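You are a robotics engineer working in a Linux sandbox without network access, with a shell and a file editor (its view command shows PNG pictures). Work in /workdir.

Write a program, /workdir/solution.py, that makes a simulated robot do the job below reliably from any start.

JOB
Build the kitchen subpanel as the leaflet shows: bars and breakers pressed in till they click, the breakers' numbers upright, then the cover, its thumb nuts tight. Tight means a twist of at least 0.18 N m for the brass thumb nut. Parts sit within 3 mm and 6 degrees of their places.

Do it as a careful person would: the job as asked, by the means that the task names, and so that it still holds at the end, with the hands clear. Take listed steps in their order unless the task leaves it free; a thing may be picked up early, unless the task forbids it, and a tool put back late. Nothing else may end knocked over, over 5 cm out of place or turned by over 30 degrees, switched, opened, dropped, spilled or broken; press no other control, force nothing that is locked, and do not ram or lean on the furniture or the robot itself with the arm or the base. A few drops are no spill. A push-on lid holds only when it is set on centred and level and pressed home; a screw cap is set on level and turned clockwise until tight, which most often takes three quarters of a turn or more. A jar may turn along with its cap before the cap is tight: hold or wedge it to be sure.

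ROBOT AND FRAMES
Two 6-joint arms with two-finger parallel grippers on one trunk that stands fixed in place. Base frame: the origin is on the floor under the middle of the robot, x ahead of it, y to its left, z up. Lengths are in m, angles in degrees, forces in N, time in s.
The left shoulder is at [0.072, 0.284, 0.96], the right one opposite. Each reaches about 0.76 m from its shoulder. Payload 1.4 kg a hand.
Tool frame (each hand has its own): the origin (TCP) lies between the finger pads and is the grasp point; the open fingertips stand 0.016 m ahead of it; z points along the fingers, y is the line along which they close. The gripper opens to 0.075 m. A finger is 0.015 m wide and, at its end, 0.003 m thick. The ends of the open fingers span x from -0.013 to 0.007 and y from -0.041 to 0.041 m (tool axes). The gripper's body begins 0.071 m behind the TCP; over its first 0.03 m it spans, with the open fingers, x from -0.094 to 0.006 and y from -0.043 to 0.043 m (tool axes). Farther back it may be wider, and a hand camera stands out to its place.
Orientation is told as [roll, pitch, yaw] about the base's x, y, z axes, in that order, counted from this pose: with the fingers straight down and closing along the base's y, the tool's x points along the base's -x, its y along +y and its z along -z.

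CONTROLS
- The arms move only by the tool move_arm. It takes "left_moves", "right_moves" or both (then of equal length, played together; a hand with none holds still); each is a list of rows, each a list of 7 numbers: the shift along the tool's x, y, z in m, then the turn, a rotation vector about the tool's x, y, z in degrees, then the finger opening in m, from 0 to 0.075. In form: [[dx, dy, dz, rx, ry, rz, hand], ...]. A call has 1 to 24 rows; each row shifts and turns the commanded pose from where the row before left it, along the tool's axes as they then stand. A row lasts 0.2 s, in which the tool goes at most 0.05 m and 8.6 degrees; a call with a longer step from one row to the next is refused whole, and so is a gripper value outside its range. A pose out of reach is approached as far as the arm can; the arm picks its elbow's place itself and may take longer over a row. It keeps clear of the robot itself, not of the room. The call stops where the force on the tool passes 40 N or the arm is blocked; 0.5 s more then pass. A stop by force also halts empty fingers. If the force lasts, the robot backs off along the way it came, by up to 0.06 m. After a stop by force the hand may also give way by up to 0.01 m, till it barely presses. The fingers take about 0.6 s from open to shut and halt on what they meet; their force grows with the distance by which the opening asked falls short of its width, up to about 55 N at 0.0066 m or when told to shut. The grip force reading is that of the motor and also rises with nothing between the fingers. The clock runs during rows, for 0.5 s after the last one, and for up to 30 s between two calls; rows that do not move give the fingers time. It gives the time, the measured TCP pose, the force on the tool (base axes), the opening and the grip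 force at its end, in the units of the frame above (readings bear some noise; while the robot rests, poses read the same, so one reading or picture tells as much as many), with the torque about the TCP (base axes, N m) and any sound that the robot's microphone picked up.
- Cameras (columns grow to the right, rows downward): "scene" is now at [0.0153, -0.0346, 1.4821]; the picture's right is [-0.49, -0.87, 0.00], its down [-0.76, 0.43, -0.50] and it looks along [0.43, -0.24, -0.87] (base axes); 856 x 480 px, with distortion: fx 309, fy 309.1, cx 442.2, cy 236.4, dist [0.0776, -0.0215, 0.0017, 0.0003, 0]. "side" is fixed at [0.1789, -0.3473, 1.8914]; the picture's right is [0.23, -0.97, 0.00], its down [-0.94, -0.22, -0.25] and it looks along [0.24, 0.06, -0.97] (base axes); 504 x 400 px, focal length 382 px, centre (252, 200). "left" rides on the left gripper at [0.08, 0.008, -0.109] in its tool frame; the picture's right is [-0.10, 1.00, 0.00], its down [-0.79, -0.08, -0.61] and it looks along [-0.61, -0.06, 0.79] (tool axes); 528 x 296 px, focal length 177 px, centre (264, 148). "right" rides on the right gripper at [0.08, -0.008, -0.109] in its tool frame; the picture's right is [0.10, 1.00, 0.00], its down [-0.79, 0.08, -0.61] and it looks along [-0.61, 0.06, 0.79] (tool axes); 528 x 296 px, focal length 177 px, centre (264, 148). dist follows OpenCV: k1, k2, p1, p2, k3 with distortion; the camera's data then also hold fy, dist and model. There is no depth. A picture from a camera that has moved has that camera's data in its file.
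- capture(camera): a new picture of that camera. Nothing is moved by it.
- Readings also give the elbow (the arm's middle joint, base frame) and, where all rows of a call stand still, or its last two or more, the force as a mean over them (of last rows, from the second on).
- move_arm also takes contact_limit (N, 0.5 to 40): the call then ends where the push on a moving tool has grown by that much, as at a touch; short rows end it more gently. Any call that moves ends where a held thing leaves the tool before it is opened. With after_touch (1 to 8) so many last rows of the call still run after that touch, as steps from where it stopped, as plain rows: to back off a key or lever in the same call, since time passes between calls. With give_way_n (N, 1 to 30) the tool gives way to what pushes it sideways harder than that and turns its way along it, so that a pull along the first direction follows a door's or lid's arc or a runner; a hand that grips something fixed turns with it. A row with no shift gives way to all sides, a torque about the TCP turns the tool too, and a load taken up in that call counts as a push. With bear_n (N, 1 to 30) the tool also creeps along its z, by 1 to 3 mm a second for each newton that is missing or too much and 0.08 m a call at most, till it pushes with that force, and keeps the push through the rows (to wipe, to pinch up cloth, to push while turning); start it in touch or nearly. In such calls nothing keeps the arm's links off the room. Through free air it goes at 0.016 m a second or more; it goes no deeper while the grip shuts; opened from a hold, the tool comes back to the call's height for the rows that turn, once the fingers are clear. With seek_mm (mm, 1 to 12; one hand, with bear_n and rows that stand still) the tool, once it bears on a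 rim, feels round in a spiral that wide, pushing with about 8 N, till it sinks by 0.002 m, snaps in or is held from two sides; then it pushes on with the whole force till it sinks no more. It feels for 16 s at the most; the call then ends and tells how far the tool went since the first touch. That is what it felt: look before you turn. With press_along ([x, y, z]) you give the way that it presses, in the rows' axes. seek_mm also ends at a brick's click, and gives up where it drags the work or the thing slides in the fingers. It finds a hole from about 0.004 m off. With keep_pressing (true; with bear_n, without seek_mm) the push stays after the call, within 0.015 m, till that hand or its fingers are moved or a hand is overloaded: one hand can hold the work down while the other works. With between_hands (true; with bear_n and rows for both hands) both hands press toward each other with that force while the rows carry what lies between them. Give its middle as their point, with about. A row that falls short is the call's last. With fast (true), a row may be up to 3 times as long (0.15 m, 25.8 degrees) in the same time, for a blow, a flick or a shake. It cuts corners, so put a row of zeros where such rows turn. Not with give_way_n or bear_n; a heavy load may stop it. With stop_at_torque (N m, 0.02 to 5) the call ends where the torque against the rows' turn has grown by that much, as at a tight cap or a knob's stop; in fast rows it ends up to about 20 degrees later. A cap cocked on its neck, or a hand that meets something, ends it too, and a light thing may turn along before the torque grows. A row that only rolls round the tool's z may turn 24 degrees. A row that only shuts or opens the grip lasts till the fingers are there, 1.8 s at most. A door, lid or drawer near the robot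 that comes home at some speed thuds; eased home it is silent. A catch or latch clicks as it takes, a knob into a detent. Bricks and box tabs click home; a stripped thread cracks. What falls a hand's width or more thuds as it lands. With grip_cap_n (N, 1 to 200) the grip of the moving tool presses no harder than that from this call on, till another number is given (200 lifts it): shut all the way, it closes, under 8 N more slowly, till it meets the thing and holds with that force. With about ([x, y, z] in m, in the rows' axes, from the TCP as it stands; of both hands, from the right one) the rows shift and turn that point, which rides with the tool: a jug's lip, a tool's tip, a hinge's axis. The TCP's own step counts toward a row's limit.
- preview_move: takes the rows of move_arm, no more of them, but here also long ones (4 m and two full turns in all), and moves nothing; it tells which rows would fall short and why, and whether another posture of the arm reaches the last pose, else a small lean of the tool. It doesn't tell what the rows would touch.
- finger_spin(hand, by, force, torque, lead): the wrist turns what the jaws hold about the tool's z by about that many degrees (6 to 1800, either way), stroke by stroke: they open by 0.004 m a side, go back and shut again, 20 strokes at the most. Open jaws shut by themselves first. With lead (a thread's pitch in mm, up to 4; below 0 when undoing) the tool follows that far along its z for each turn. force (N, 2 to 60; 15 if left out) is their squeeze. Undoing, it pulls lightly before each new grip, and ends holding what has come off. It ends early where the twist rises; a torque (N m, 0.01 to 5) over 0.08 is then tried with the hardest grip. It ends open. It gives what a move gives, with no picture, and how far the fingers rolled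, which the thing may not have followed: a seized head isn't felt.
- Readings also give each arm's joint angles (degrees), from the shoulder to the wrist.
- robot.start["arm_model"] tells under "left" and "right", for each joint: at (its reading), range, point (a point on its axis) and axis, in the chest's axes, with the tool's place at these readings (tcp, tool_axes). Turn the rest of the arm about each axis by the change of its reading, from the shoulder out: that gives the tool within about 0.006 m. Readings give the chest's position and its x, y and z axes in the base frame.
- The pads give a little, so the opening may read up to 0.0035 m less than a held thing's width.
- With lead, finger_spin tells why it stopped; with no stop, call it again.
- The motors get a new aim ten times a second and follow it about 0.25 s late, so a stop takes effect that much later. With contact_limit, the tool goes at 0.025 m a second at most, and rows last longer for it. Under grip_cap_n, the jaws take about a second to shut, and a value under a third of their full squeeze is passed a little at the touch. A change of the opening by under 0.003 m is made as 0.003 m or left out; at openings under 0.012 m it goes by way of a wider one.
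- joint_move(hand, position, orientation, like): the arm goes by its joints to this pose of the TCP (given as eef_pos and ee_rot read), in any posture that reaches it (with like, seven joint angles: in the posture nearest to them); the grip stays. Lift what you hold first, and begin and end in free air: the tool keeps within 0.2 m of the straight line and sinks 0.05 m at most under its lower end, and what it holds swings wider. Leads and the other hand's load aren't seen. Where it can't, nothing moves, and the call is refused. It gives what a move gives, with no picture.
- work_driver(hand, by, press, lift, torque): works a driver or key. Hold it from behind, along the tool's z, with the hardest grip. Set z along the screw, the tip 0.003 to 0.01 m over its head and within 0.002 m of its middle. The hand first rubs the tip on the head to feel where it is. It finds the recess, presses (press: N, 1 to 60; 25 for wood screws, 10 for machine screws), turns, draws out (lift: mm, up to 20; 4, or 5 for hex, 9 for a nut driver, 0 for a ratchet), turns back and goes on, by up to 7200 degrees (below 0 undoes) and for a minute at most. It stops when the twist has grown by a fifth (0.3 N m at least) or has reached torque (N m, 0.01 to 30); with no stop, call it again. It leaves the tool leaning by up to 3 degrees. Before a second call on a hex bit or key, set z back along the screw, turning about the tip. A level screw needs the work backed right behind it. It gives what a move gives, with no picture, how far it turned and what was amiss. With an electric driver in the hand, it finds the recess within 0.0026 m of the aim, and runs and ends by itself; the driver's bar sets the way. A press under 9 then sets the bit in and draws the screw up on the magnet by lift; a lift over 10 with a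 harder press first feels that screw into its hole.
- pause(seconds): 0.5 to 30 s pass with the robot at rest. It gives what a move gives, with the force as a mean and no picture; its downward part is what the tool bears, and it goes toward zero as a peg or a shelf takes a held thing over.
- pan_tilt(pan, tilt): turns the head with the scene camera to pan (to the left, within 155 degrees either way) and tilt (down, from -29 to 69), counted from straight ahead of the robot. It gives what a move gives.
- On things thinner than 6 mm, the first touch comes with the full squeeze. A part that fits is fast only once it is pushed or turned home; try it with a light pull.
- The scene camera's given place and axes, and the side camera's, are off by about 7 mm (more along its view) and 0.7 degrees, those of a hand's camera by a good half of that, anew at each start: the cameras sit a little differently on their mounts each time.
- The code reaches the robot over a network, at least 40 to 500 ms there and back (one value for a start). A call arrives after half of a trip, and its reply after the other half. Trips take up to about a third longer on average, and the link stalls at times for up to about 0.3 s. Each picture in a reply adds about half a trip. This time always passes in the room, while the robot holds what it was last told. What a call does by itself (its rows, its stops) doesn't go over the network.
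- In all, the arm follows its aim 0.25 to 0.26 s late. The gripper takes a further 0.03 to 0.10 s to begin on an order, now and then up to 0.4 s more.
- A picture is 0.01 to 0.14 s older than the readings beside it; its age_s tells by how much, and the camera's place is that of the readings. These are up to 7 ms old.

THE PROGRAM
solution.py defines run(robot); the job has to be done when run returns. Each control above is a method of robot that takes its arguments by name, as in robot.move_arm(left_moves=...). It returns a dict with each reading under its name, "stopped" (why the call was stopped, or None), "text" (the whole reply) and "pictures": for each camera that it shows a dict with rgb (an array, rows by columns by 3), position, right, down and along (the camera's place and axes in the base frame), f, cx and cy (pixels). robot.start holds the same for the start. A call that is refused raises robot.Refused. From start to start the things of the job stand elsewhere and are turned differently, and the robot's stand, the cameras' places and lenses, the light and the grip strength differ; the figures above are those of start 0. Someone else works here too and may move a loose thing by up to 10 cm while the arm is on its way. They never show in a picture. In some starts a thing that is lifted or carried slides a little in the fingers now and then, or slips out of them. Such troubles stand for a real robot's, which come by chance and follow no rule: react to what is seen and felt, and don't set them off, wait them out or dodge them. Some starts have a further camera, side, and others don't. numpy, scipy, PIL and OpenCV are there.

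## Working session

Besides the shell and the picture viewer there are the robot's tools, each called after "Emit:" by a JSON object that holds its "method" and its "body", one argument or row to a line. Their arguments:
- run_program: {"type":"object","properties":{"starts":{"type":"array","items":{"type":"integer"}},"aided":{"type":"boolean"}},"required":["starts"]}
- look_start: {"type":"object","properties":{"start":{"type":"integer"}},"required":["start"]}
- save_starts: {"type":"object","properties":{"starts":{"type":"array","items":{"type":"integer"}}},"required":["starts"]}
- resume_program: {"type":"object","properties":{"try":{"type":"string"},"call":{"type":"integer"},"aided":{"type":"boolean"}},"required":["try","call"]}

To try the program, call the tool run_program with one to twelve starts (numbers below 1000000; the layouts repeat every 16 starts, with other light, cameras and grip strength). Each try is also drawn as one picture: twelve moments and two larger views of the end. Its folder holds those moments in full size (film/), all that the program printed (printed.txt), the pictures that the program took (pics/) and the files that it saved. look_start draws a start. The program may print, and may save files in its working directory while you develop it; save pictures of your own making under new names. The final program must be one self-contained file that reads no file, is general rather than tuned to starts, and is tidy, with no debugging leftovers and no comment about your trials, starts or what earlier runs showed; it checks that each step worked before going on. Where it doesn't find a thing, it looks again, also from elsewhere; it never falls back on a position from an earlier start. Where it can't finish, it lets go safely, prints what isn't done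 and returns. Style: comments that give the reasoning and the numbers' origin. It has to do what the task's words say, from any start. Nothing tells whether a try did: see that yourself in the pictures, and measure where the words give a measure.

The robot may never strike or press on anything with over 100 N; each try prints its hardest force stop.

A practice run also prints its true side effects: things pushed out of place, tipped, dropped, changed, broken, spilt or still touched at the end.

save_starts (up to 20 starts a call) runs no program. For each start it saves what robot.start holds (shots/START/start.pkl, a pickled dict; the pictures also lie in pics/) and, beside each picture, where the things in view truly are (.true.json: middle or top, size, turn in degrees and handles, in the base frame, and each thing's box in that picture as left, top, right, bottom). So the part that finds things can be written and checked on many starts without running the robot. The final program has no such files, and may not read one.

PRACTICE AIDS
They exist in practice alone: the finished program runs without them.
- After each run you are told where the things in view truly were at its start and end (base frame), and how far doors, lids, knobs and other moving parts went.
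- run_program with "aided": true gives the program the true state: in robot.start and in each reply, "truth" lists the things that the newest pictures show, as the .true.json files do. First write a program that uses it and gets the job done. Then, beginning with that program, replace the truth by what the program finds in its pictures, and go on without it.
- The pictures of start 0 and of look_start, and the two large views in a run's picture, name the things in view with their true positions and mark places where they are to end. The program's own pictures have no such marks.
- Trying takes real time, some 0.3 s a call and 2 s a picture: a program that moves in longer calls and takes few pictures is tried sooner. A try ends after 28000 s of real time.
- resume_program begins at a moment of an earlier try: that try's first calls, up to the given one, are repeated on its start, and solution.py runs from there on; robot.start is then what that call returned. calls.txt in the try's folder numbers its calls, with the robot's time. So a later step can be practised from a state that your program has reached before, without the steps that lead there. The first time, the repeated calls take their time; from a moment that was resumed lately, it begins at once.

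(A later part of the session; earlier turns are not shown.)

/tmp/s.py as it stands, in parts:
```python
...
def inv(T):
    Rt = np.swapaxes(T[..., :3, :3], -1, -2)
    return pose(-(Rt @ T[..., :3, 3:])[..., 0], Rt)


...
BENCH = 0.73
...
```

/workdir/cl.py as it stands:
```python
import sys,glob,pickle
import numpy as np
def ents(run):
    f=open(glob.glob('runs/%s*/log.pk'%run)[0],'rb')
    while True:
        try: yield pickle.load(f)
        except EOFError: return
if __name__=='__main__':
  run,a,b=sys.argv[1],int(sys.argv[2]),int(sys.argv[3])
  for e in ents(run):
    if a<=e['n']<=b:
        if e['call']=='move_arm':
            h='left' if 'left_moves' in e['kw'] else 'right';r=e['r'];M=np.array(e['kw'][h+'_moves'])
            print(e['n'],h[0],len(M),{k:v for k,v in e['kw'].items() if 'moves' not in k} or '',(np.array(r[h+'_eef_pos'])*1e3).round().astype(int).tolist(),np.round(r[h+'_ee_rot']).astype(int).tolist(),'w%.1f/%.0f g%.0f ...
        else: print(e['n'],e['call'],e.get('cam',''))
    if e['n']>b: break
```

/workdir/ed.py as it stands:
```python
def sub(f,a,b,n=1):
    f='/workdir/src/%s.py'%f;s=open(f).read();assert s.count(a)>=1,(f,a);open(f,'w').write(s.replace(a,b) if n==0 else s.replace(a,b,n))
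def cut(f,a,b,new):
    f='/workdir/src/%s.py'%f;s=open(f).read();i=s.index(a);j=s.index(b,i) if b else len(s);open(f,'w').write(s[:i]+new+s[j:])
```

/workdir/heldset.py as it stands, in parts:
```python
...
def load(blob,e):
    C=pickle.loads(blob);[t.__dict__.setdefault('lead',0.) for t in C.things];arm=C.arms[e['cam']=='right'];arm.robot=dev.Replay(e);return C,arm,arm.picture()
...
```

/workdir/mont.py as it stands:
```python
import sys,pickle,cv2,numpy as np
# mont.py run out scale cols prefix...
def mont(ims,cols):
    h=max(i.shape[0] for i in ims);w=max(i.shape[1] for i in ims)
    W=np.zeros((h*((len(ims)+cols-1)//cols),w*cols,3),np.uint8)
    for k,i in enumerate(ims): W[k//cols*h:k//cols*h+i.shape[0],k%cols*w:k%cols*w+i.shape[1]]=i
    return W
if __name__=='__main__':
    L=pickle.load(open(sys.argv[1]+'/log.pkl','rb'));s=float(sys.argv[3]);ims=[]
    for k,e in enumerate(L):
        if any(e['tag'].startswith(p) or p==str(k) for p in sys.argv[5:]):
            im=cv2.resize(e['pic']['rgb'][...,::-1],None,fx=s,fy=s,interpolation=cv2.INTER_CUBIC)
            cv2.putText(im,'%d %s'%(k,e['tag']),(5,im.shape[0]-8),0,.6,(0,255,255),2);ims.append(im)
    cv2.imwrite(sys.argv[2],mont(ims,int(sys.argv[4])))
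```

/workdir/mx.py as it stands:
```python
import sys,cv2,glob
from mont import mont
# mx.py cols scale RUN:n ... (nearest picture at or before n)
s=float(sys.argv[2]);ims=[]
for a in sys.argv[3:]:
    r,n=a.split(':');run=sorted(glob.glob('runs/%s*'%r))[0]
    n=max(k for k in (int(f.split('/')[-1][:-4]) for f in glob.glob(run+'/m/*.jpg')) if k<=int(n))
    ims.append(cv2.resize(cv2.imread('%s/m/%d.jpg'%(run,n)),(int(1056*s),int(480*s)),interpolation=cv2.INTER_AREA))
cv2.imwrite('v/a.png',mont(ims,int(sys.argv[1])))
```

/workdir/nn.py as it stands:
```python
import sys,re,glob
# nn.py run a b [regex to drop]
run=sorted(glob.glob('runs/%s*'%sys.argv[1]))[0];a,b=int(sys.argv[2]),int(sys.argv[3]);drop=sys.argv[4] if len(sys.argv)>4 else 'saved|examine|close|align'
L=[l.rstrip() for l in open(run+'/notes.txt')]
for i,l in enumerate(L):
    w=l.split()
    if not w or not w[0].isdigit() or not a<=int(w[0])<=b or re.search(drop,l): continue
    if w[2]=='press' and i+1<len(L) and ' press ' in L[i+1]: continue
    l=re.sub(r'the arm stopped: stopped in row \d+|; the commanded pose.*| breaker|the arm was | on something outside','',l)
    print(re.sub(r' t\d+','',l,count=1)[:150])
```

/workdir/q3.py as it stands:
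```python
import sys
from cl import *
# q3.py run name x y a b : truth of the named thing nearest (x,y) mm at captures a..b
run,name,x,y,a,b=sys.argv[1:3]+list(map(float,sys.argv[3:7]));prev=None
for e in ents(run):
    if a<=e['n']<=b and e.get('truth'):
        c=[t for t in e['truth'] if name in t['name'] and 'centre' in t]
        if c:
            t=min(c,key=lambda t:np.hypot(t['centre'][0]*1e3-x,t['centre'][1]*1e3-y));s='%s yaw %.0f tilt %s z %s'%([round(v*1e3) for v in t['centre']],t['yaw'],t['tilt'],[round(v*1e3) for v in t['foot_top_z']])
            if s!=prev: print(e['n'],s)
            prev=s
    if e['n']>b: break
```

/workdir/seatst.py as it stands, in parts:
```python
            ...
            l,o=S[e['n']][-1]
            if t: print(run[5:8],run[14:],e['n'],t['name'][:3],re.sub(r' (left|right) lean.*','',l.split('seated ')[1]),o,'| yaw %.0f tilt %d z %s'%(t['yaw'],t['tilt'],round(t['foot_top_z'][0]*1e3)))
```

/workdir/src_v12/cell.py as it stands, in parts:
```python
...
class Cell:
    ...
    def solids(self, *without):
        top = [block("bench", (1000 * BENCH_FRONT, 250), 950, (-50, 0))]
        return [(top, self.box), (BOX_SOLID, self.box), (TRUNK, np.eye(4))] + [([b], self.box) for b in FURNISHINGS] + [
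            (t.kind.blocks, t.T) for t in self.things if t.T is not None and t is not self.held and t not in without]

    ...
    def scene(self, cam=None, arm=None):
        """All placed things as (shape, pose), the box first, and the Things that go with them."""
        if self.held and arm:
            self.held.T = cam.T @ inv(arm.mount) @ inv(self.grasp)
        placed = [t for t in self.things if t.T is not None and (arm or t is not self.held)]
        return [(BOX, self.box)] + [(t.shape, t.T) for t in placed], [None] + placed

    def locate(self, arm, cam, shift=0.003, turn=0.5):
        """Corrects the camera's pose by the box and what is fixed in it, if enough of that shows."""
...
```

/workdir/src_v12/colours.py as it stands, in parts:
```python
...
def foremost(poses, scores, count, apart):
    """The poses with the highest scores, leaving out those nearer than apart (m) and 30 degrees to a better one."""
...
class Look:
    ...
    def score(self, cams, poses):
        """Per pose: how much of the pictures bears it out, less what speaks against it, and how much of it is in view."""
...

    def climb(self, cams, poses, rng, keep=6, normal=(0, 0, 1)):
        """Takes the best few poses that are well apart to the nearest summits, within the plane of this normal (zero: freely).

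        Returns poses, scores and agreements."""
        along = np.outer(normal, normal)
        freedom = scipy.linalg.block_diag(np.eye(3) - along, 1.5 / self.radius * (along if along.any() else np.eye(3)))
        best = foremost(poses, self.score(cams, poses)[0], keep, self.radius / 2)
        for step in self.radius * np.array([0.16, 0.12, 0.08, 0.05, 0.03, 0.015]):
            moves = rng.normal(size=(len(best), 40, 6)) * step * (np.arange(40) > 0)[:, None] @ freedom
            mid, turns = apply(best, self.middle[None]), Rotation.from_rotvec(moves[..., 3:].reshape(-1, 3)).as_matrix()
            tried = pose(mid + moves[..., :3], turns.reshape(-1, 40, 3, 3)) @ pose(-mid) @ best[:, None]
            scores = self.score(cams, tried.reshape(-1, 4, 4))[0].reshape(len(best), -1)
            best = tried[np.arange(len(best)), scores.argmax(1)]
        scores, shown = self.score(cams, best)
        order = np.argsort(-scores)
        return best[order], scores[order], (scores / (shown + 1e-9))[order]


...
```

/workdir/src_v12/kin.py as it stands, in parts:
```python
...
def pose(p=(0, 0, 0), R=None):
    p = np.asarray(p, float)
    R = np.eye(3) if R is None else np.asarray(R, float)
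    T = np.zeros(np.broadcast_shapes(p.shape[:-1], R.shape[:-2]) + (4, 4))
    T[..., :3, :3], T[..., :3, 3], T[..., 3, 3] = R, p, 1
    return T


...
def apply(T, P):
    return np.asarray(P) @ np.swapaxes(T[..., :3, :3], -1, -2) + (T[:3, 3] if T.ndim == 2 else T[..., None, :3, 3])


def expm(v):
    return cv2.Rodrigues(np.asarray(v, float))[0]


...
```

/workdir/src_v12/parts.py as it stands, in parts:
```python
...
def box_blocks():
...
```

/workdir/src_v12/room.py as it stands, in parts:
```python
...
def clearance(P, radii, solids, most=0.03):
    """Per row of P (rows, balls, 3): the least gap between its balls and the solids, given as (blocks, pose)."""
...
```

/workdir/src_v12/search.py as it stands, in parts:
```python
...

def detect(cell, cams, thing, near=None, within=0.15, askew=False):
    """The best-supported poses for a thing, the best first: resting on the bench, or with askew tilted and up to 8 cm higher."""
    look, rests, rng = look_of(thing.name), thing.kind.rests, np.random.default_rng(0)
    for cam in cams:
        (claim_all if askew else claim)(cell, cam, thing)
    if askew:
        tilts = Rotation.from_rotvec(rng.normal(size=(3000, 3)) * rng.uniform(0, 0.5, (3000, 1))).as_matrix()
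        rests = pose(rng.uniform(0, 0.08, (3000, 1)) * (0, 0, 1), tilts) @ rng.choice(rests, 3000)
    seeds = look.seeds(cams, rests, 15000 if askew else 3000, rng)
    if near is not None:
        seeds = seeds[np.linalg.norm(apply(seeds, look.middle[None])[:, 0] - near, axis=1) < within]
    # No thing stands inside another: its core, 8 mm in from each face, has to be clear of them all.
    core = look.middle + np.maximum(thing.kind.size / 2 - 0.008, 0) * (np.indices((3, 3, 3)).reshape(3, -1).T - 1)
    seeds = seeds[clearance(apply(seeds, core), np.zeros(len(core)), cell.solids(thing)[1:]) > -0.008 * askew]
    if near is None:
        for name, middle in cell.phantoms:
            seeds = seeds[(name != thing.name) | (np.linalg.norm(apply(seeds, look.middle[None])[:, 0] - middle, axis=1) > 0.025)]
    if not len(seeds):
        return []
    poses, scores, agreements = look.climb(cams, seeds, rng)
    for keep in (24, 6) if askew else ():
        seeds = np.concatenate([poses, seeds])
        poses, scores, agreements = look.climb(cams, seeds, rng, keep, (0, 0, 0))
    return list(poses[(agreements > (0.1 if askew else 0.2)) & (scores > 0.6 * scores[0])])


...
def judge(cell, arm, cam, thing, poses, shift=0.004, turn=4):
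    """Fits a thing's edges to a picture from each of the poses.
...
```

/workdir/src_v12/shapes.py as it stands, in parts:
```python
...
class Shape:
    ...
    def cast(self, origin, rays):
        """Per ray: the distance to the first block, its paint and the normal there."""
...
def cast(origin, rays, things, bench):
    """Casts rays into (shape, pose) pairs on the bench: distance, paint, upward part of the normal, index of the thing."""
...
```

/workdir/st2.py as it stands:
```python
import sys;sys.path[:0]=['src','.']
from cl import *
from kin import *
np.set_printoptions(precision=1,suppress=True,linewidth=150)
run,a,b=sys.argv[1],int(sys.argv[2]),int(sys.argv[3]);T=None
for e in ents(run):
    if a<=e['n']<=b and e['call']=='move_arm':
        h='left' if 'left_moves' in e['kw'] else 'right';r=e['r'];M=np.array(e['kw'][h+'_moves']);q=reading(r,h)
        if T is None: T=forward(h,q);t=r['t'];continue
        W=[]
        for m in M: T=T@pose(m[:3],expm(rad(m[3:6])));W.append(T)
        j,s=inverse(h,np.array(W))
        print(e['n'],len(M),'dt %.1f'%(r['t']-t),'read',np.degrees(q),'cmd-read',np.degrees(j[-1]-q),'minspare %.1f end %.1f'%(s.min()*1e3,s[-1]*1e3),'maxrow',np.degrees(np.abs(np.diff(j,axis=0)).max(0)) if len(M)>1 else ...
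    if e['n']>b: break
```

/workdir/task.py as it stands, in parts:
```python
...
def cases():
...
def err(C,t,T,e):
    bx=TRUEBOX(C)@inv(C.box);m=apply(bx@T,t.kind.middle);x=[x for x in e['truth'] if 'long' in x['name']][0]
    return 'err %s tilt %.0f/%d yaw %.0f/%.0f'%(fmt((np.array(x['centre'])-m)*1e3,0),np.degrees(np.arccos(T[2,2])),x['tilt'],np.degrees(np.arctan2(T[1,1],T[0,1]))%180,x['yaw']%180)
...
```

```bash
cd /workdir; cat > e51.py <<'EOF'
from ed import *
sub('colours','''    def climb(self, cams, poses, rng, keep=6, normal=(0, 0, 1)):
        """Takes the best few poses that are well apart to the nearest summits, within the plane of this normal (zero: freely).

        Returns poses, scores and agreements."""
        along = np.outer(normal, normal)
        freedom = scipy.linalg.block_diag(np.eye(3) - along, 1.5 / self.radius * (along if along.any() else np.eye(3)))
        best = foremost(poses, self.score(cams, poses)[0], keep, self.radius / 2)
''','''    def climb(self, cams, poses, rng, keep=6, misfit=None):
        """Takes the best few poses that are well apart to the nearest summits. Returns poses, scores and agreements.

        They stay level, unless there is a function that tells how far each is from lying on something."""
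        def worth(poses):
            scores = self.score(cams, poses)[0]
            return scores - np.abs(scores) * (misfit(poses) / 0.015 if misfit else 0)

        freedom = np.diag([1, 1, 1, 1, 1, 1] if misfit else [1, 1, 0, 0, 0, 1]) * np.repeat([1, 1.5 / self.radius], 3)
        best = foremost(poses, worth(poses), keep, self.radius / 2)
''')
sub('colours','''            scores = self.score(cams, tried.reshape(-1, 4, 4))[0].reshape(len(best), -1)
            best = tried[np.arange(len(best)), scores.argmax(1)]
        scores, shown = self.score(cams, best)
''','''            best = tried[np.arange(len(best)), worth(tried.reshape(-1, 4, 4)).reshape(len(best), -1).argmax(1)]
        scores, shown = worth(best), self.score(cams, best)[1]
''')
sub('search','def detect(','''def footing(cell, thing):
    """Gives a function that tells for poses of a thing how far it would float over all that is under it, or be sunk in that."""
    eye, shapes = apply(cell.box, (0, 0, 40)), [s for s, t in zip(*cell.scene()) if t is not thing]
    rays = apply(cell.box, np.mgrid[-130:130, -330:330, :1].reshape(3, -1).T * 0.002) - eye
    tops = np.concatenate([eye[2] + some[:, 2] * cast(eye, some, shapes, BENCH + 0.002)[0] for some in np.array_split(rays, 26)])
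    # The thing's points are some 6 mm apart, so a blade may stand between two of them.
    high, low = (change(tops.reshape(260, 660).astype(np.float32), np.ones((3, 3))) for change in (cv2.dilate, cv2.erode))

    def misfit(poses):
        x, y, z = np.moveaxis(apply((inv(cell.box) @ poses).astype(np.float32), thing.shape.points[::3].astype(np.float32)), -1, 0)
        cells = np.clip(x * 500 + 130.5, 0, 259).astype(int), np.clip(y * 500 + 330.5, 0, 659).astype(int)
        return np.maximum((z + BENCH - high[cells]).min(1), 0) + np.maximum((low[cells] - z - BENCH).max(1), 0)
    return misfit


def detect(''')
cut('search','    if askew:\n        tilts','    if near is None:\n        for name','''    if askew:
        tilts = Rotation.from_rotvec(rng.normal(size=(6000, 3)) * rng.uniform(0, 0.6, (6000, 1))).as_matrix()
        rests = pose(rng.uniform(0, 0.08, (6000, 1)) * (0, 0, 1), tilts) @ rng.choice(rests, 6000)
    seeds, misfit = look.seeds(cams, rests, 100000 if askew else 3000, rng), askew and footing(cell, thing)
    if near is not None:
        seeds = seeds[np.linalg.norm(apply(seeds, look.middle[None])[:, 0] - near, axis=1) < within]
    if askew:
        seeds = np.concatenate([some[misfit(some) < 0.003] for some in np.array_split(seeds, 50)])[:12000]
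    else:
        # No thing stands inside another: its core, 8 mm in from each face, has to be clear of them all.
        core = look.middle + np.maximum(thing.kind.size / 2 - 0.008, 0) * (np.indices((3, 3, 3)).reshape(3, -1).T - 1)
        seeds = seeds[clearance(apply(seeds, core), np.zeros(len(core)), cell.solids(thing)[1:]) > 0]
''')
cut('search','    poses, scores, agreements = look.climb(cams, seeds, rng)\n','    return list(poses[(agree','''    for keep in (24, 12, 6) if askew else (6,):
        poses, scores, agreements = look.climb(cams, seeds, rng, keep, misfit)
        seeds = np.concatenate([poses, seeds[:3000 * (keep == 24)]])
''')
EOF
cp -r src src_v13; python e51.py; python task.py
```

```text
124 96 2 2.6s err [-32 6 24] tilt 75/67 yaw 92/90 | 1 err [-33 -2 23] tilt 73/67 yaw 88/90 m 1.54 s 0.75 3.0s
124 111 6 1.9s err [9 -10 -7] tilt 49/45 yaw 79/90 | 0 err [6 -10 -5] tilt 50/45 yaw 80/90 m 1.16 s 0.55 3.6s
124 123 6 1.8s err [8 -5 1] tilt 79/45 yaw 91/90 | 2 err [-1 -3 -4] tilt 67/45 yaw 89/90 m 0.88 s 0.37 3.7s
124 134 2 1.9s err [3 12 -4] tilt 26/45 yaw 92/90 | 0 err [1 6 -3] tilt 37/45 yaw 89/90 m 1.01 s 0.39 2.5s
124 181 3 1.8s err [17 -3 -20] tilt 121/45 yaw 113/90 | 1 err [8 -1 -6] tilt 43/45 yaw 99/90 m 1.62 s 0.82 2.7s
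124 206 3 2.2s err [-14 26 12] tilt 72/66 yaw 112/90 | 0 err [-16 25 13] tilt 72/66 yaw 106/90 m 1.09 s 0.49 2.9s
124 217 3 1.8s err [14 1 -4] tilt 61/46 yaw 104/90 | 0 err [10 -1 -0] tilt 67/46 yaw 91/90 m 0.58 s 0.48 2.8s
124 244 6 2.0s err [6 -29 1] tilt 19/46 yaw 90/90 | 0 err [2 -30 2] tilt 34/46 yaw 87/90 m 1.58 s 0.89 3.4s
124 289 6 2.1s err [-0 6 -5] tilt 117/46 yaw 87/90 | 3 err [2 18 -2] tilt 45/46 yaw 92/90 m 1.15 s 0.73 3.7s
119 260 4 1.9s err [-29 -2 23] tilt 87/67 yaw 88/90 | 2 err [2 -15 -1] tilt 76/67 yaw 56/90 m 0.84 s 0.37 2.8s
119 271 4 1.9s err [12 -5 0] tilt 81/51 yaw 83/90 | 2 err [-5 -4 3] tilt 57/51 yaw 69/90 m 1.52 s 0.73 3.1s
119 290 5 2.0s err [-32 18 20] tilt 96/80 yaw 89/90 | 3 err [-35 -3 20] tilt 93/80 yaw 90/90 m 1.40 s 0.55 2.7s
119 303 5 1.1s err [7 -8 -6] tilt 55/46 yaw 80/90 | 0 err [5 -9 -5] tilt 55/46 yaw 79/90 m 1.08 s 0.34 2.0s
120 191 5 1.1s err [1 11 -1] tilt 7/0 yaw 118/107 | 2 err [-1 0 0] tilt 4/0 yaw 109/107 m 1.54 s 0.82 2.1s
120 207 5 1.0s err [0 10 -0] tilt 13/0 yaw 126/108 | 1 err [-1 0 -0] tilt 4/0 yaw 110/108 m 1.50 s 0.82 2.0s
120 224 6 1.0s err [7 5 -9] tilt 37/53 yaw 83/90 | 4 err [2 0 -2] tilt 67/53 yaw 89/90 m 1.18 s 0.78 1.9s
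t62 86 6 1.2s err [8 -4 -6] tilt 26/21 yaw 102/90 | 0 err [-2 -0 -1] tilt 27/21 yaw 90/90 m 1.55 s 0.69 3.0s
```

```bash
cd /workdir; cp src_v13/search.py src_v13/colours.py src/; cat > task2.py <<'EOF'
from task import *
BB=box_blocks()
def alight(cell,cam,thing,T):
    points=thing.shape.points[::3]
    ray=apply(T,thing.kind.middle)-cam.T[:3,3]
    poses=pose(np.outer(np.arange(-0.04,0.04,0.0015),ray/np.linalg.norm(ray)))@T
    solids=cell.solids(thing);solids[1]=(BB,cell.box)
    touch=clearance(apply(poses,points),np.zeros(len(points)),solids,0.003)<-0.0005
    return poses[(touch[1:]&~touch[:-1]).argmax()+1] if (touch[1:]&~touch[:-1]).any() else T
def grope(cell,arm,cam,thing,poses):
    kind=thing.kind;best=(-9,None,None)
    long=kind.size.argmax()
    for k in range(3):
        found,merits,borne=judge(cell,arm,cam,thing,[alight(cell,cam,thing,T) for T in poses],0.004,6)
        merits=cell.last_judge[0]*.5+cell.last_judge[2]*2 if MODE else merits
        n=merits.argmax();best=max(best,(merits[n],found[n],'m %.2f s %.2f'%(cell.last_judge[0][n],cell.last_judge[2][n])),key=lambda b:b[0])
        T=best[1];mid=apply(T,kind.middle)
        print(err(cell,thing,T,e),best[2],end=' | ')
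        poses=[T]+[pose(mid,expm(rad(a)*ax))@pose(-mid)@T for ax,s in ((T[:3,long],20),(np.array([0,0,1.]),10)) for a in (s,-s)]+[found[np.argsort(-merits)[1]]]
if __name__=='__main__':
  MODE=int(sys.argv[1])
  for run,n,blob,e in cases():
    C,arm,cam=load(blob,e);t=[t for t in C.things if t.name=='ground bar'][0];C.locate(arm,cam);t0=time.time()
    poses=detect(C,[cam],t,t.middle,0.04,askew=True)
    print(run[-3:],n,len(poses),end=' ')
    T=t.T;mid=t.middle
    poses+=[pose(mid,expm(rad(a)*T[:3,1]))@pose(-mid)@T for a in (0,30,-30,65,-65)]
    grope(C,arm,cam,t,poses)
    print('%.1fs'%(time.time()-t0))
EOF
python task2.py 1 | sed 's/tilt/t/g; s/yaw/y/g; s/err //g'
```

```text
124 96 3 [1 -1 2] t 55/67 y 89/90 m 1.54 s 0.92 | [1 -1 2] t 55/67 y 90/90 m 1.53 s 0.93 | [1 -1 2] t 55/67 y 90/90 m 1.53 s 0.93 | 6.7s
124 111 4 [-0 -1 -2] t 55/45 y 91/90 m 1.66 s 0.80 | [1 -1 -3] t 55/45 y 92/90 m 1.65 s 0.81 | [1 -1 -3] t 55/45 y 92/90 m 1.65 s 0.81 | 6.4s
124 123 4 [-1 -8 -1] t 58/45 y 90/90 m 0.87 s 0.45 | [-1 -8 -1] t 58/45 y 90/90 m 0.87 s 0.45 | [-1 -8 -1] t 58/45 y 90/90 m 0.87 s 0.45 | 5.9s
124 134 4 [6 -6 -2] t 126/45 y 89/90 m 0.62 s 0.47 | [1 -1 0] t 39/45 y 89/90 m 1.02 s 0.43 | [1 -1 0] t 39/45 y 89/90 m 1.02 s 0.43 | 6.2s
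124 181 6 [2 -1 -3] t 49/45 y 89/90 m 1.65 s 0.83 | [2 0 -3] t 49/45 y 86/90 m 1.64 s 0.86 | [2 0 -2] t 50/45 y 84/90 m 1.62 s 0.87 | 5.6s
124 206 5 [2 -1 1] t 54/66 y 90/90 m 1.51 s 0.92 | [2 -1 1] t 54/66 y 90/90 m 1.50 s 0.93 | [2 -1 1] t 54/66 y 90/90 m 1.50 s 0.93 | 6.5s
124 217 4 [-2 -1 -1] t 56/46 y 89/90 m 1.65 s 0.78 | [1 -2 -1] t 49/46 y 91/90 m 1.64 s 0.87 | [1 -2 -1] t 49/46 y 91/90 m 1.64 s 0.87 | 6.8s
124 244 4 [6 -13 -3] t 29/46 y 92/90 m 1.53 s 0.82 | [3 -11 0] t 34/46 y 89/90 m 1.55 s 0.90 | [3 -11 1] t 34/46 y 89/90 m 1.54 s 0.90 | 6.1s
124 289 5 [3 -1 2] t 29/46 y 89/90 m 1.49 s 0.94 | [3 -1 2] t 29/46 y 89/90 m 1.49 s 0.94 | [3 -1 2] t 29/46 y 89/90 m 1.49 s 0.94 | 6.2s
119 260 3 [1 -0 3] t 55/67 y 89/90 m 1.44 s 0.91 | [1 -0 2] t 55/67 y 90/90 m 1.45 s 0.92 | [1 -0 2] t 55/67 y 90/90 m 1.45 s 0.92 | 6.4s
119 271 4 [0 -1 0] t 47/51 y 89/90 m 1.74 s 0.97 | [0 -1 0] t 47/51 y 89/90 m 1.74 s 0.97 | [0 -1 0] t 47/51 y 89/90 m 1.74 s 0.97 | 6.2s
119 290 5 [-0 -0 0] t 80/80 y 90/90 m 1.40 s 0.83 | [-0 -0 0] t 80/80 y 90/90 m 1.40 s 0.83 | [-0 -0 0] t 80/80 y 90/90 m 1.40 s 0.83 | 7.1s
119 303 5 [-2 -1 -1] t 56/46 y 88/90 m 1.51 s 0.61 | [-0 -1 -0] t 50/46 y 90/90 m 1.51 s 0.72 | [-1 -1 -0] t 50/46 y 90/90 m 1.51 s 0.72 | 6.8s
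120 191 6 [-1 0 -0] t 3/0 y 108/107 m 1.53 s 0.82 | [-1 0 0] t 3/0 y 109/107 m 1.54 s 0.83 | [-1 0 0] t 3/0 y 109/107 m 1.54 s 0.83 | 7.4s
120 207 6 [-1 -0 -0] t 2/0 y 109/108 m 1.51 s 0.83 | [-1 -0 -0] t 2/0 y 109/108 m 1.51 s 0.83 | [-1 -0 -0] t 2/0 y 109/108 m 1.51 s 0.83 | 7.6s
120 224 6 [-9 9 -3] t 125/53 y 91/90 m 0.82 s 0.58 | [-12 8 -4] t 146/53 y 91/90 m 0.80 s 0.61 | [-12 8 -3] t 145/53 y 91/90 m 0.81 s 0.64 | 6.3s
t62 86 5 [0 -1 -1] t 22/21 y 90/90 m 1.54 s 0.68 | [0 -1 -1] t 23/21 y 91/90 m 1.55 s 0.71 | [0 -1 -1] t 23/21 y 91/90 m 1.55 s 0.71 | 6.9s
```

```bash
cd /workdir; python nn.py 045_start114 64 120 'watch|saved|down|next' | cut -c1-190; python st2.py 045_start114 76 82 | cut -c1-150;  python nn.py 045_start114 836 1050 'saved|next|edge|carry' | cut -c1-170
```

```text
66 fingertip cost 7.2 [-2 0 24] 20
69 seated [1.6 0.0 1.0 0.2 -3.1 0.3] [1.52 1.29 1.21] [0.74 0.58 0.62] True right lean 36 T[-1.0 0.0 -0.0]
76 landed [0.9 1.4 -0.7 -0.1 -0.9 -0.4]
81 press 15.8 [1 -1 -24] [1.2 1.3] [16 24 12 15 26] stopped in row 17 (right hand): blocked (hand)
83 NOT FAST ground bar
83 fingertip cost 7.3 [-2 0 24] 20
86 seated [1.5 -0.1 1.4 -0.0 -2.3 0.1] [1.48 1.24 1.16] [0.73 0.57 0.60] True right lean 36 T[-1.0 0.1 -0.4]
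94 landed [1.3 -0.3 -1.5 1.4 0.4 -1.3]
99 press 16.0 [0 0 -24] [0.8 4.3] [16 24 12 15 26] stopped in row 24 (right hand): blocked (hand)
101 NOT FAST ground bar
101 fingertip cost 7.3 [-2 -5 24] 30
104 seated [1.5 0.7 1.0 0.5 -3.0 0.9] [1.48 1.25 1.14] [0.67 0.55 0.55] True right lean 38 T[-0.8 -0.6 -0.0]
109 landed [-1.7 -0.9 -1.2 0.7 -0.4 0.7]
114 press 22.6 [3 5 -24] [2.9 1.7] [23 27 15 20 28] stopped in row 17 (right hand): blocked (hand)
116 plan neutral bar U[380 28]-lx10/10-U
120 examine neutral bar [1.49 0.47 0.15 0.47 0.48 1.48 0.48 1.48 0.46] [0.88 0.33 0.37 0.33 0.28 0.88 0.28 0.88 0.33] [787] 0 True [0 0 0 0 0 -0] lead
120 close located 1461 0.74 [-0.4 -0.8 -2.2] [-0.0 -0.0 -0.1]
77 17 dt 4.2 read [ 29.9  68.9 -46.4 -61.4  -6.7  -6.6] cmd-read [-0.1 -0.8  1.  -1.1 -0.1  0.1] minspare 18.6 end 18.6 maxrow [0.6 1.1 0.1 1.1 1.3 0.
78 24 dt 5.9 read [ 29.9  69.3 -46.9 -61.   -6.8  -6.5] cmd-read [-0.2  1.1  1.6  1.6 -0.   0. ] minspare 18.6 end 18.7 maxrow [0.5 1.1 0.1 1.  1.  0.
79 5 dt 1.8 read [ 30.   69.  -46.5 -61.4  -6.8  -6.5] cmd-read [-0.1 -0.9  1.1 -1.1  0.  -0. ] minspare 18.6 end 18.6 maxrow [0.  0.8 0.  1.1 0.  0. 
80 24 dt 5.2 read [ 30.1  68.3 -45.3 -62.2  -6.7  -6.6] cmd-read [-0.6  6.9  0.5  9.4 -0.1  0.2] minspare 18.6 end 19.3 maxrow [0.6 1.2 0.1 1.1 1.3 0.
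81 24 dt 4.1 read [ 29.9  68.5 -45.9 -62.1  -6.6  -6.4] cmd-read [ 1.3 11.1 14.7 14.1  4.8 -1.3] minspare 20.9 end 39.4 maxrow [0.6 0.7 1.5 1.8 1.5 0.
82 1 dt 1.1 read [ 29.9  69.  -46.8 -61.   -6.7  -6.4] cmd-read [ 1.2 10.6 15.7 13.   4.9 -1.2] minspare 39.4 end 39.4 maxrow 
836 plan white U[371 15]-ly30/30-U
842 examine white [0.89 0.71] [0.79 0.68] [2641] 0 True [-0 -1 0 0 0 -0] lead 0.25
842 close located 1770 0.66 [0.0 0.6 -0.2] [-0.8 0.8 -2.0]
846 gripped [0.7 -0.6 1.2 -0.1 0.0 0.5] w 23.8 of 24.6, open 45 [0 0 16]
849 watch [11.9 -15.6 57.7 -4.0 -5.0 -0.2] held 0.57 [1.4 -0.1 0.1 -0.4 0.3 0.5]  1905 0.84 T[-0.0 -0.4 -0.0]
855 watch [-2.0 -0.1 -2.9 -0.2 -0.0 0.2] held 0.63 [1.6 -0.0 -0.0 -0.2 1.1 0.5]  2091 0.85 T[-0.5 -0.5 0.2]
858 watch [-1.9 0.5 -1.8 0.0 0.5 0.0] held 0.62 [1.4 -0.0 0.0 -0.2 0.4 0.5]  2063 0.86 T[0.1 -0.0 0.0]
860 watch [1.1 0.2 -0.8 -0.1 -1.1 -0.0] held 0.65 [1.7 -0.0 0.2 -0.3 1.6 0.5]  2024 0.86 T[-1.0 -0.8 0.1]
864 between [-0.5 1.9 -1.1 -0.0 0.5 0.4]
865 watch [-3.2 0.5 32.6 -1.1 2.3 -0.2] held 0.59 [1.1 -0.1 0.4 -0.3 -0.3 0.3]  2469 0.80 T[0.6 -0.7 -0.1]
870 watch [-0.5 0.4 2.3 -0.7 0.1 0.0] held 0.59 [1.0 -0.1 0.6 -0.4 -0.6 0.4]  2460 0.76 T[1.3 -0.3 0.2]
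873 fingertip cost 4.8 [-11 0 61] 0
876 seated [-1.3 -0.3 0.4 0.1 5.5 -1.2] [0.83 0.47] [0.65 0.58] True left lean 24 T[6.9 -0.1 4.3]
883 landed [0.9 -0.3 0.5 -0.3 -1.0 0.5]
888 press 27.6 [5 0 -63] [1.0 0.5] [28 28 27 28 29] stopped in row 16 (left hand): blocked (hand)
890 NOT FAST white
890 fingertip cost 4.8 [-11 0 61] 0
893 seated [-1.2 -0.9 -0.1 -0.6 6.1 0.4] [0.82 0.48] [0.66 0.54] True left lean 24 T[6.5 0.1 4.8]
901 landed [-0.7 -1.3 0.2 0.3 -2.3 -3.1]
905 press 27.6 [6 2 -62] [3.2 0.6] [28 28 27 28 29] stopped in row 14 (left hand): blocked (hand)
907 NOT FAST white
907 fingertip cost 4.8 [-11 0 61] 0
910 seated [-2.2 -0.2 -0.4 0.3 8.8 0.6] [0.78 0.43] [0.71 0.59] True left lean 24 T[7.9 -0.1 5.3]
915 landed [1.2 0.7 1.9 -0.6 0.2 3.1]
917 drawn 3.3
919 NOT FAST white
919 plan white U[531 56]-lx30/30-U-ly30/30-U
922 examine white [0.32 0.24] [0.47 0.43] [1218] 0 True [0 -2 1 0 -4 -4] lead 0.25
928 gripped [-9.5 16.9 -10.0 -4.2 -1.7 2.8] w 60.5 of 40.0, open 60 [0 0 28]
930 SETBACK white the fingers missed
932 fingertip cost 4.8 [-11 0 61] 0
935 seated [-1.4 0.6 -0.2 -7.7 -1.4 179.6] [0.31 0.21] [0.42 0.55] True left lean 24 T[16.4 -0.6 4.8]
935 NOT FAST white
935 plan white U[527 56]-lx20/20-U-ly30/30-U
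938 examine white [0.27 0.30] [0.41 0.46] [1408] 1 True [-1 1 2 -1 -1 179] lead 0.09
938 replan [-1.4 1.4 1.8 -0.5 -1.0 178.9] inf
938 fingertip cost 4.8 [-11 0 61] 0
941 seated [2.0 -0.9 0.5 -0.4 5.8 0.2] [0.77 0.18] [0.62 0.52] True left lean 24 T[6.5 0.1 4.2]
948 landed [0.8 0.4 1.2 0.7 -3.2 0.7]
953 press 27.1 [2 0 -63] [1.9 -0.8] [27 28 23 27 28] stopped in row 23 (left hand): blocked (hand)
955 NOT FAST white
955 fingertip cost 4.8 [-11 0 61] 0
958 seated [-0.7 -0.9 1.4 -0.4 2.9 0.1] [0.47 0.20] [0.49 0.52] True left lean 24 T[13.0 0.1 3.2]
962 landed [0.0 1.3 -1.6 -0.4 -1.6 0.4]
966 press 28.1 [9 -1 -61] [4.4 0.1] [28 29 28 29 30] stopped in row 13 (left hand): blocked (hand)
968 NOT FAST white
968 fingertip cost 4.8 [-11 0 61] 0
971 seated [2.1 -0.7 0.9 -0.6 6.9 0.9] [0.76 0.20] [0.62 0.54] True left lean 24 T[7.8 -0.1 3.9]
975 landed [-0.4 -0.2 0.7 0.0 0.4 -0.3]
981 press 27.1 [2 0 -63] [-0.1 0.4] [27 28 27 27 28] None
983 NOT FAST white
983 fingertip cost 4.8 [-11 0 61] 0
986 seated [-0.8 0.9 1.7 1.2 2.4 0.6] [0.45 0.20] [0.52 0.56] True left lean 24 T[13.3 -0.6 2.8]
992 landed [-2.3 0.1 -3.4 -0.9 -1.0 0.5]
998 press 28.7 [12 0 -60] [0.5 1.4] [29 29 28 29 30] None
1000 NOT FAST white
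1000 plan white U[532 56]-lx39/40-U-ly30/30-U
1003 examine white [0.12 0.07] [0.43 0.47] [1148] 0 False [1 -1 1 -1 -6 -4] lead 0.09
1003 examine white [0.12 0.07] [0.43 0.47] [1148] 0 False [1 -1 1 -1 -6 -4] lead 0.10
1010 find white True 4 [37 98 17 50 -9 -75]
1010 NO MOVE white 2
1027 find white True 4 [-190 -331 12 -89 -17 17]
1027 find white True 3 [19 63 17 -0 -7 -1]
1027 plan white U[545 55]-lx31/30-U-ly30/30-U
1031 examine white [0.72 0.57] [0.84 0.72] [1804] 0 True [1 -1 2 -1 -0 0] lead 0.25
1039 gripped [-0.1 -0.4 1.8 0.2 -0.2 0.3] w 39.5 of 40.0, open 60 [0 0 28]
1042 watch [-0.9 1.9 29.1 -0.8 0.1 -0.2] held 0.79 [0.7 -0.1 -0.4 0.0 1.7 -0.1]  2094 0.78 T[0.1 0.3 -0.5]
1047 down [0.9 0.6 1.4 0.1 -0.3 0.2] [0.8 0.7 1.0 0.2 -0.2 0.2] [0.9 0.4 1.5 0.1 -0.2 0.2]
1049 plan white U[370 18]-ly30/30-U
```

```bash
cd /workdir; python q3.py 045_start114 white 550 63 860 1031; python cl.py 045_start114 865 878 | cut -c1-150; python mx.py 2 0.75 045_start114:870 045_start114:876 045_start114:922 045_start114:1031
```

```text
860 [554, 62, 853] yaw -90 tilt 8 z [816, 889]
865 [550, 64, 811] yaw -90 tilt 2 z [775, 847]
870 [552, 64, 794] yaw -90 tilt 1 z [759, 829]
876 [559, 63, 783] yaw -90 tilt 7 z [744, 822]
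910 [561, 63, 783] yaw -90 tilt 7 z [744, 822]
922 [565, 63, 783] yaw -90 tilt 8 z [744, 822]
935 [562, 63, 783] yaw -90 tilt 7 z [744, 822]
958 [564, 63, 783] yaw -90 tilt 8 z [744, 822]
865 capture left
866 l 2  [553, 64, 826] [-2, -28, 1] w23.8/0 g56 F [2, -2, -2]  
867 l 2  [554, 65, 826] [-2, -29, 1] w23.8/0 g56 F [3, -2, -3]  
868 l 1  [553, 64, 827] [-2, -29, 1] w23.8/0 g56 F [7, -3, -2]  
869 l 2  [553, 66, 826] [-2, -29, 1] w23.8/0 g56 F [9, -5, -2]  
870 capture left
871 l 1  [553, 65, 827] [-2, -29, 1] w23.8/0 g56 F [-3, 1, -3]  
872 l 1  [556, 64, 830] [-2, -30, 1] w38.9/39 g0 F [0, 0, -1]  
873 l 5  [544, 63, 885] [-3, -31, 2] w38.9/39 g0 F [5, -3, -1]  
874 l 1  [542, 64, 884] [-3, -30, 1] w17.9/18 g0 F [0, -1, -1]  
875 l 1  [544, 63, 851] [-3, -25, 2] w17.9/18 g0 F [-4, 1, -1]  
876 capture left
877 l 2  [548, 62, 838] [-3, -25, 0] w17.9/18 g0 F [5, -3, 0]  
878 l 2  [544, 63, 834] [-2, -24, 0] w17.9/18 g0 F [2, -1, 1]  
```

View /workdir/v/a.png

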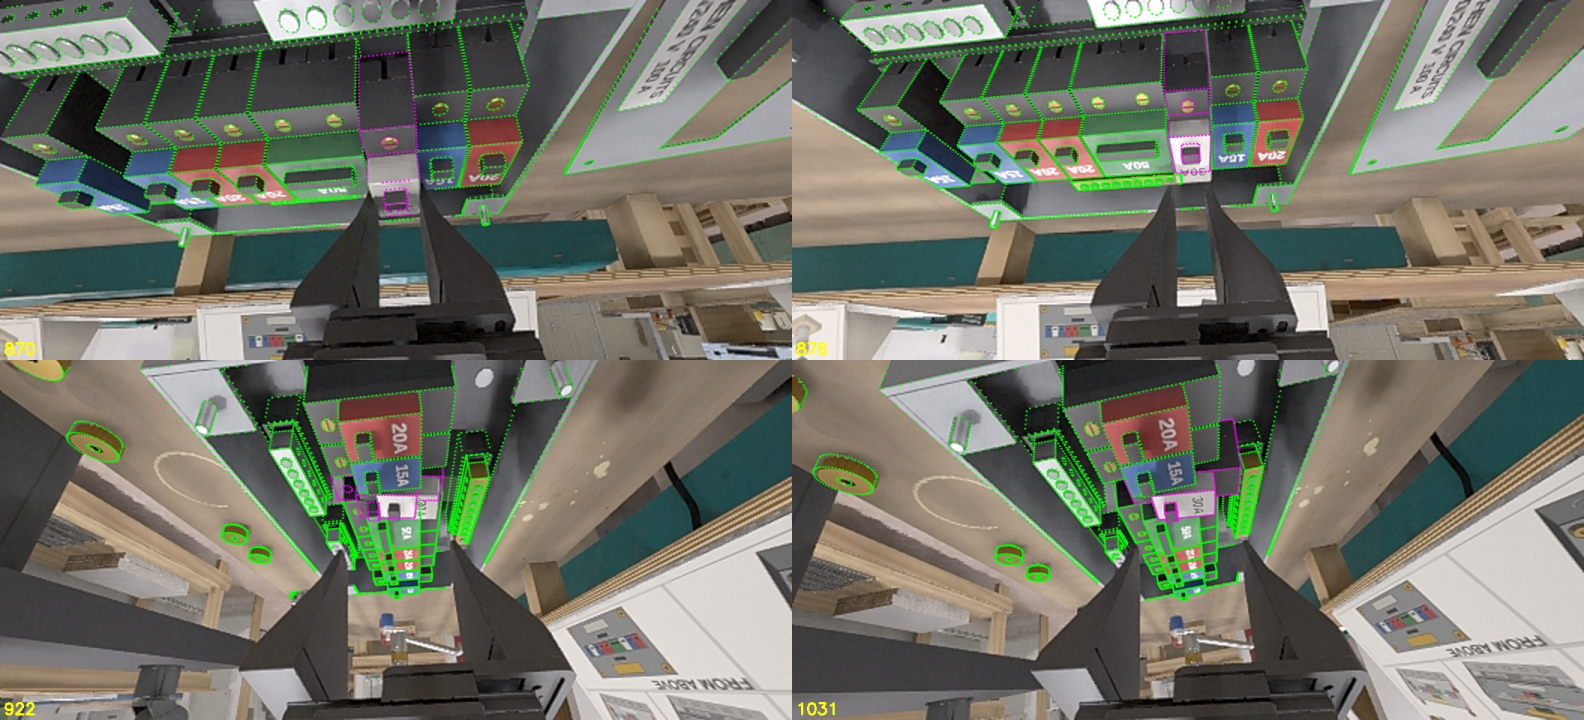

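```bash
cd /workdir; cat > stops.py <<'EOF'
import glob,re,collections
from cl import *
seen=collections.Counter();ex={}
for run in sorted(glob.glob('runs/0[0-4][0-9]_*')):
    if not glob.glob(run+'/log.pk') or run[5:8] in('040','041','042','044'): continue
    try:
      for e in ents(run[5:]):
        if e.get('r') and e['r'].get('stopped'):
            k=re.sub(r'[-\d.]+','#',e['r']['stopped']);k=re.sub('left|right','H',k)+str(sorted(x for x in e['kw'] if 'moves' not in x))
            seen[k]+=1;ex.setdefault(k,(run[5:],e['n']))
    except Exception as x: pass
for k,v in seen.most_common(): print(v,ex[k],k)
EOF
timeout 500 python stops.py; grep -l contact_limit *.py src_v*/*.py src/*.py
```

```text
51 ('035_start1', 295) stopped in row # (H hand): the torque grew by the amount asked; the commanded pose is now the measured one['stop_at_torque']
29 ('024_start12', 417) stopped in row # (H hand): the arm was blocked (hand on something outside); the commanded pose is now the measured one[]
12 ('030_start1', 124) the arm has no room for the strokes['by', 'force', 'hand', 'lead', 'torque']
8 ('045_start116', 266) stopped in row # (H hand): the held thing H the tool; the commanded pose is now the measured one[]
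4 ('045_start116', 1356) stopped in row # (H hand): the force on the tool passed its limit at # N (the readings are from after the stop); the commanded pose is now the measured one[]
2 ('045_start116', 1384) stopped in row # (H hand): the held thing H the tool; the commanded pose is now the measured one['stop_at_torque']
1 ('030_start1', 122) the grip shut on nothing['by', 'force', 'hand', 'lead', 'torque']
```

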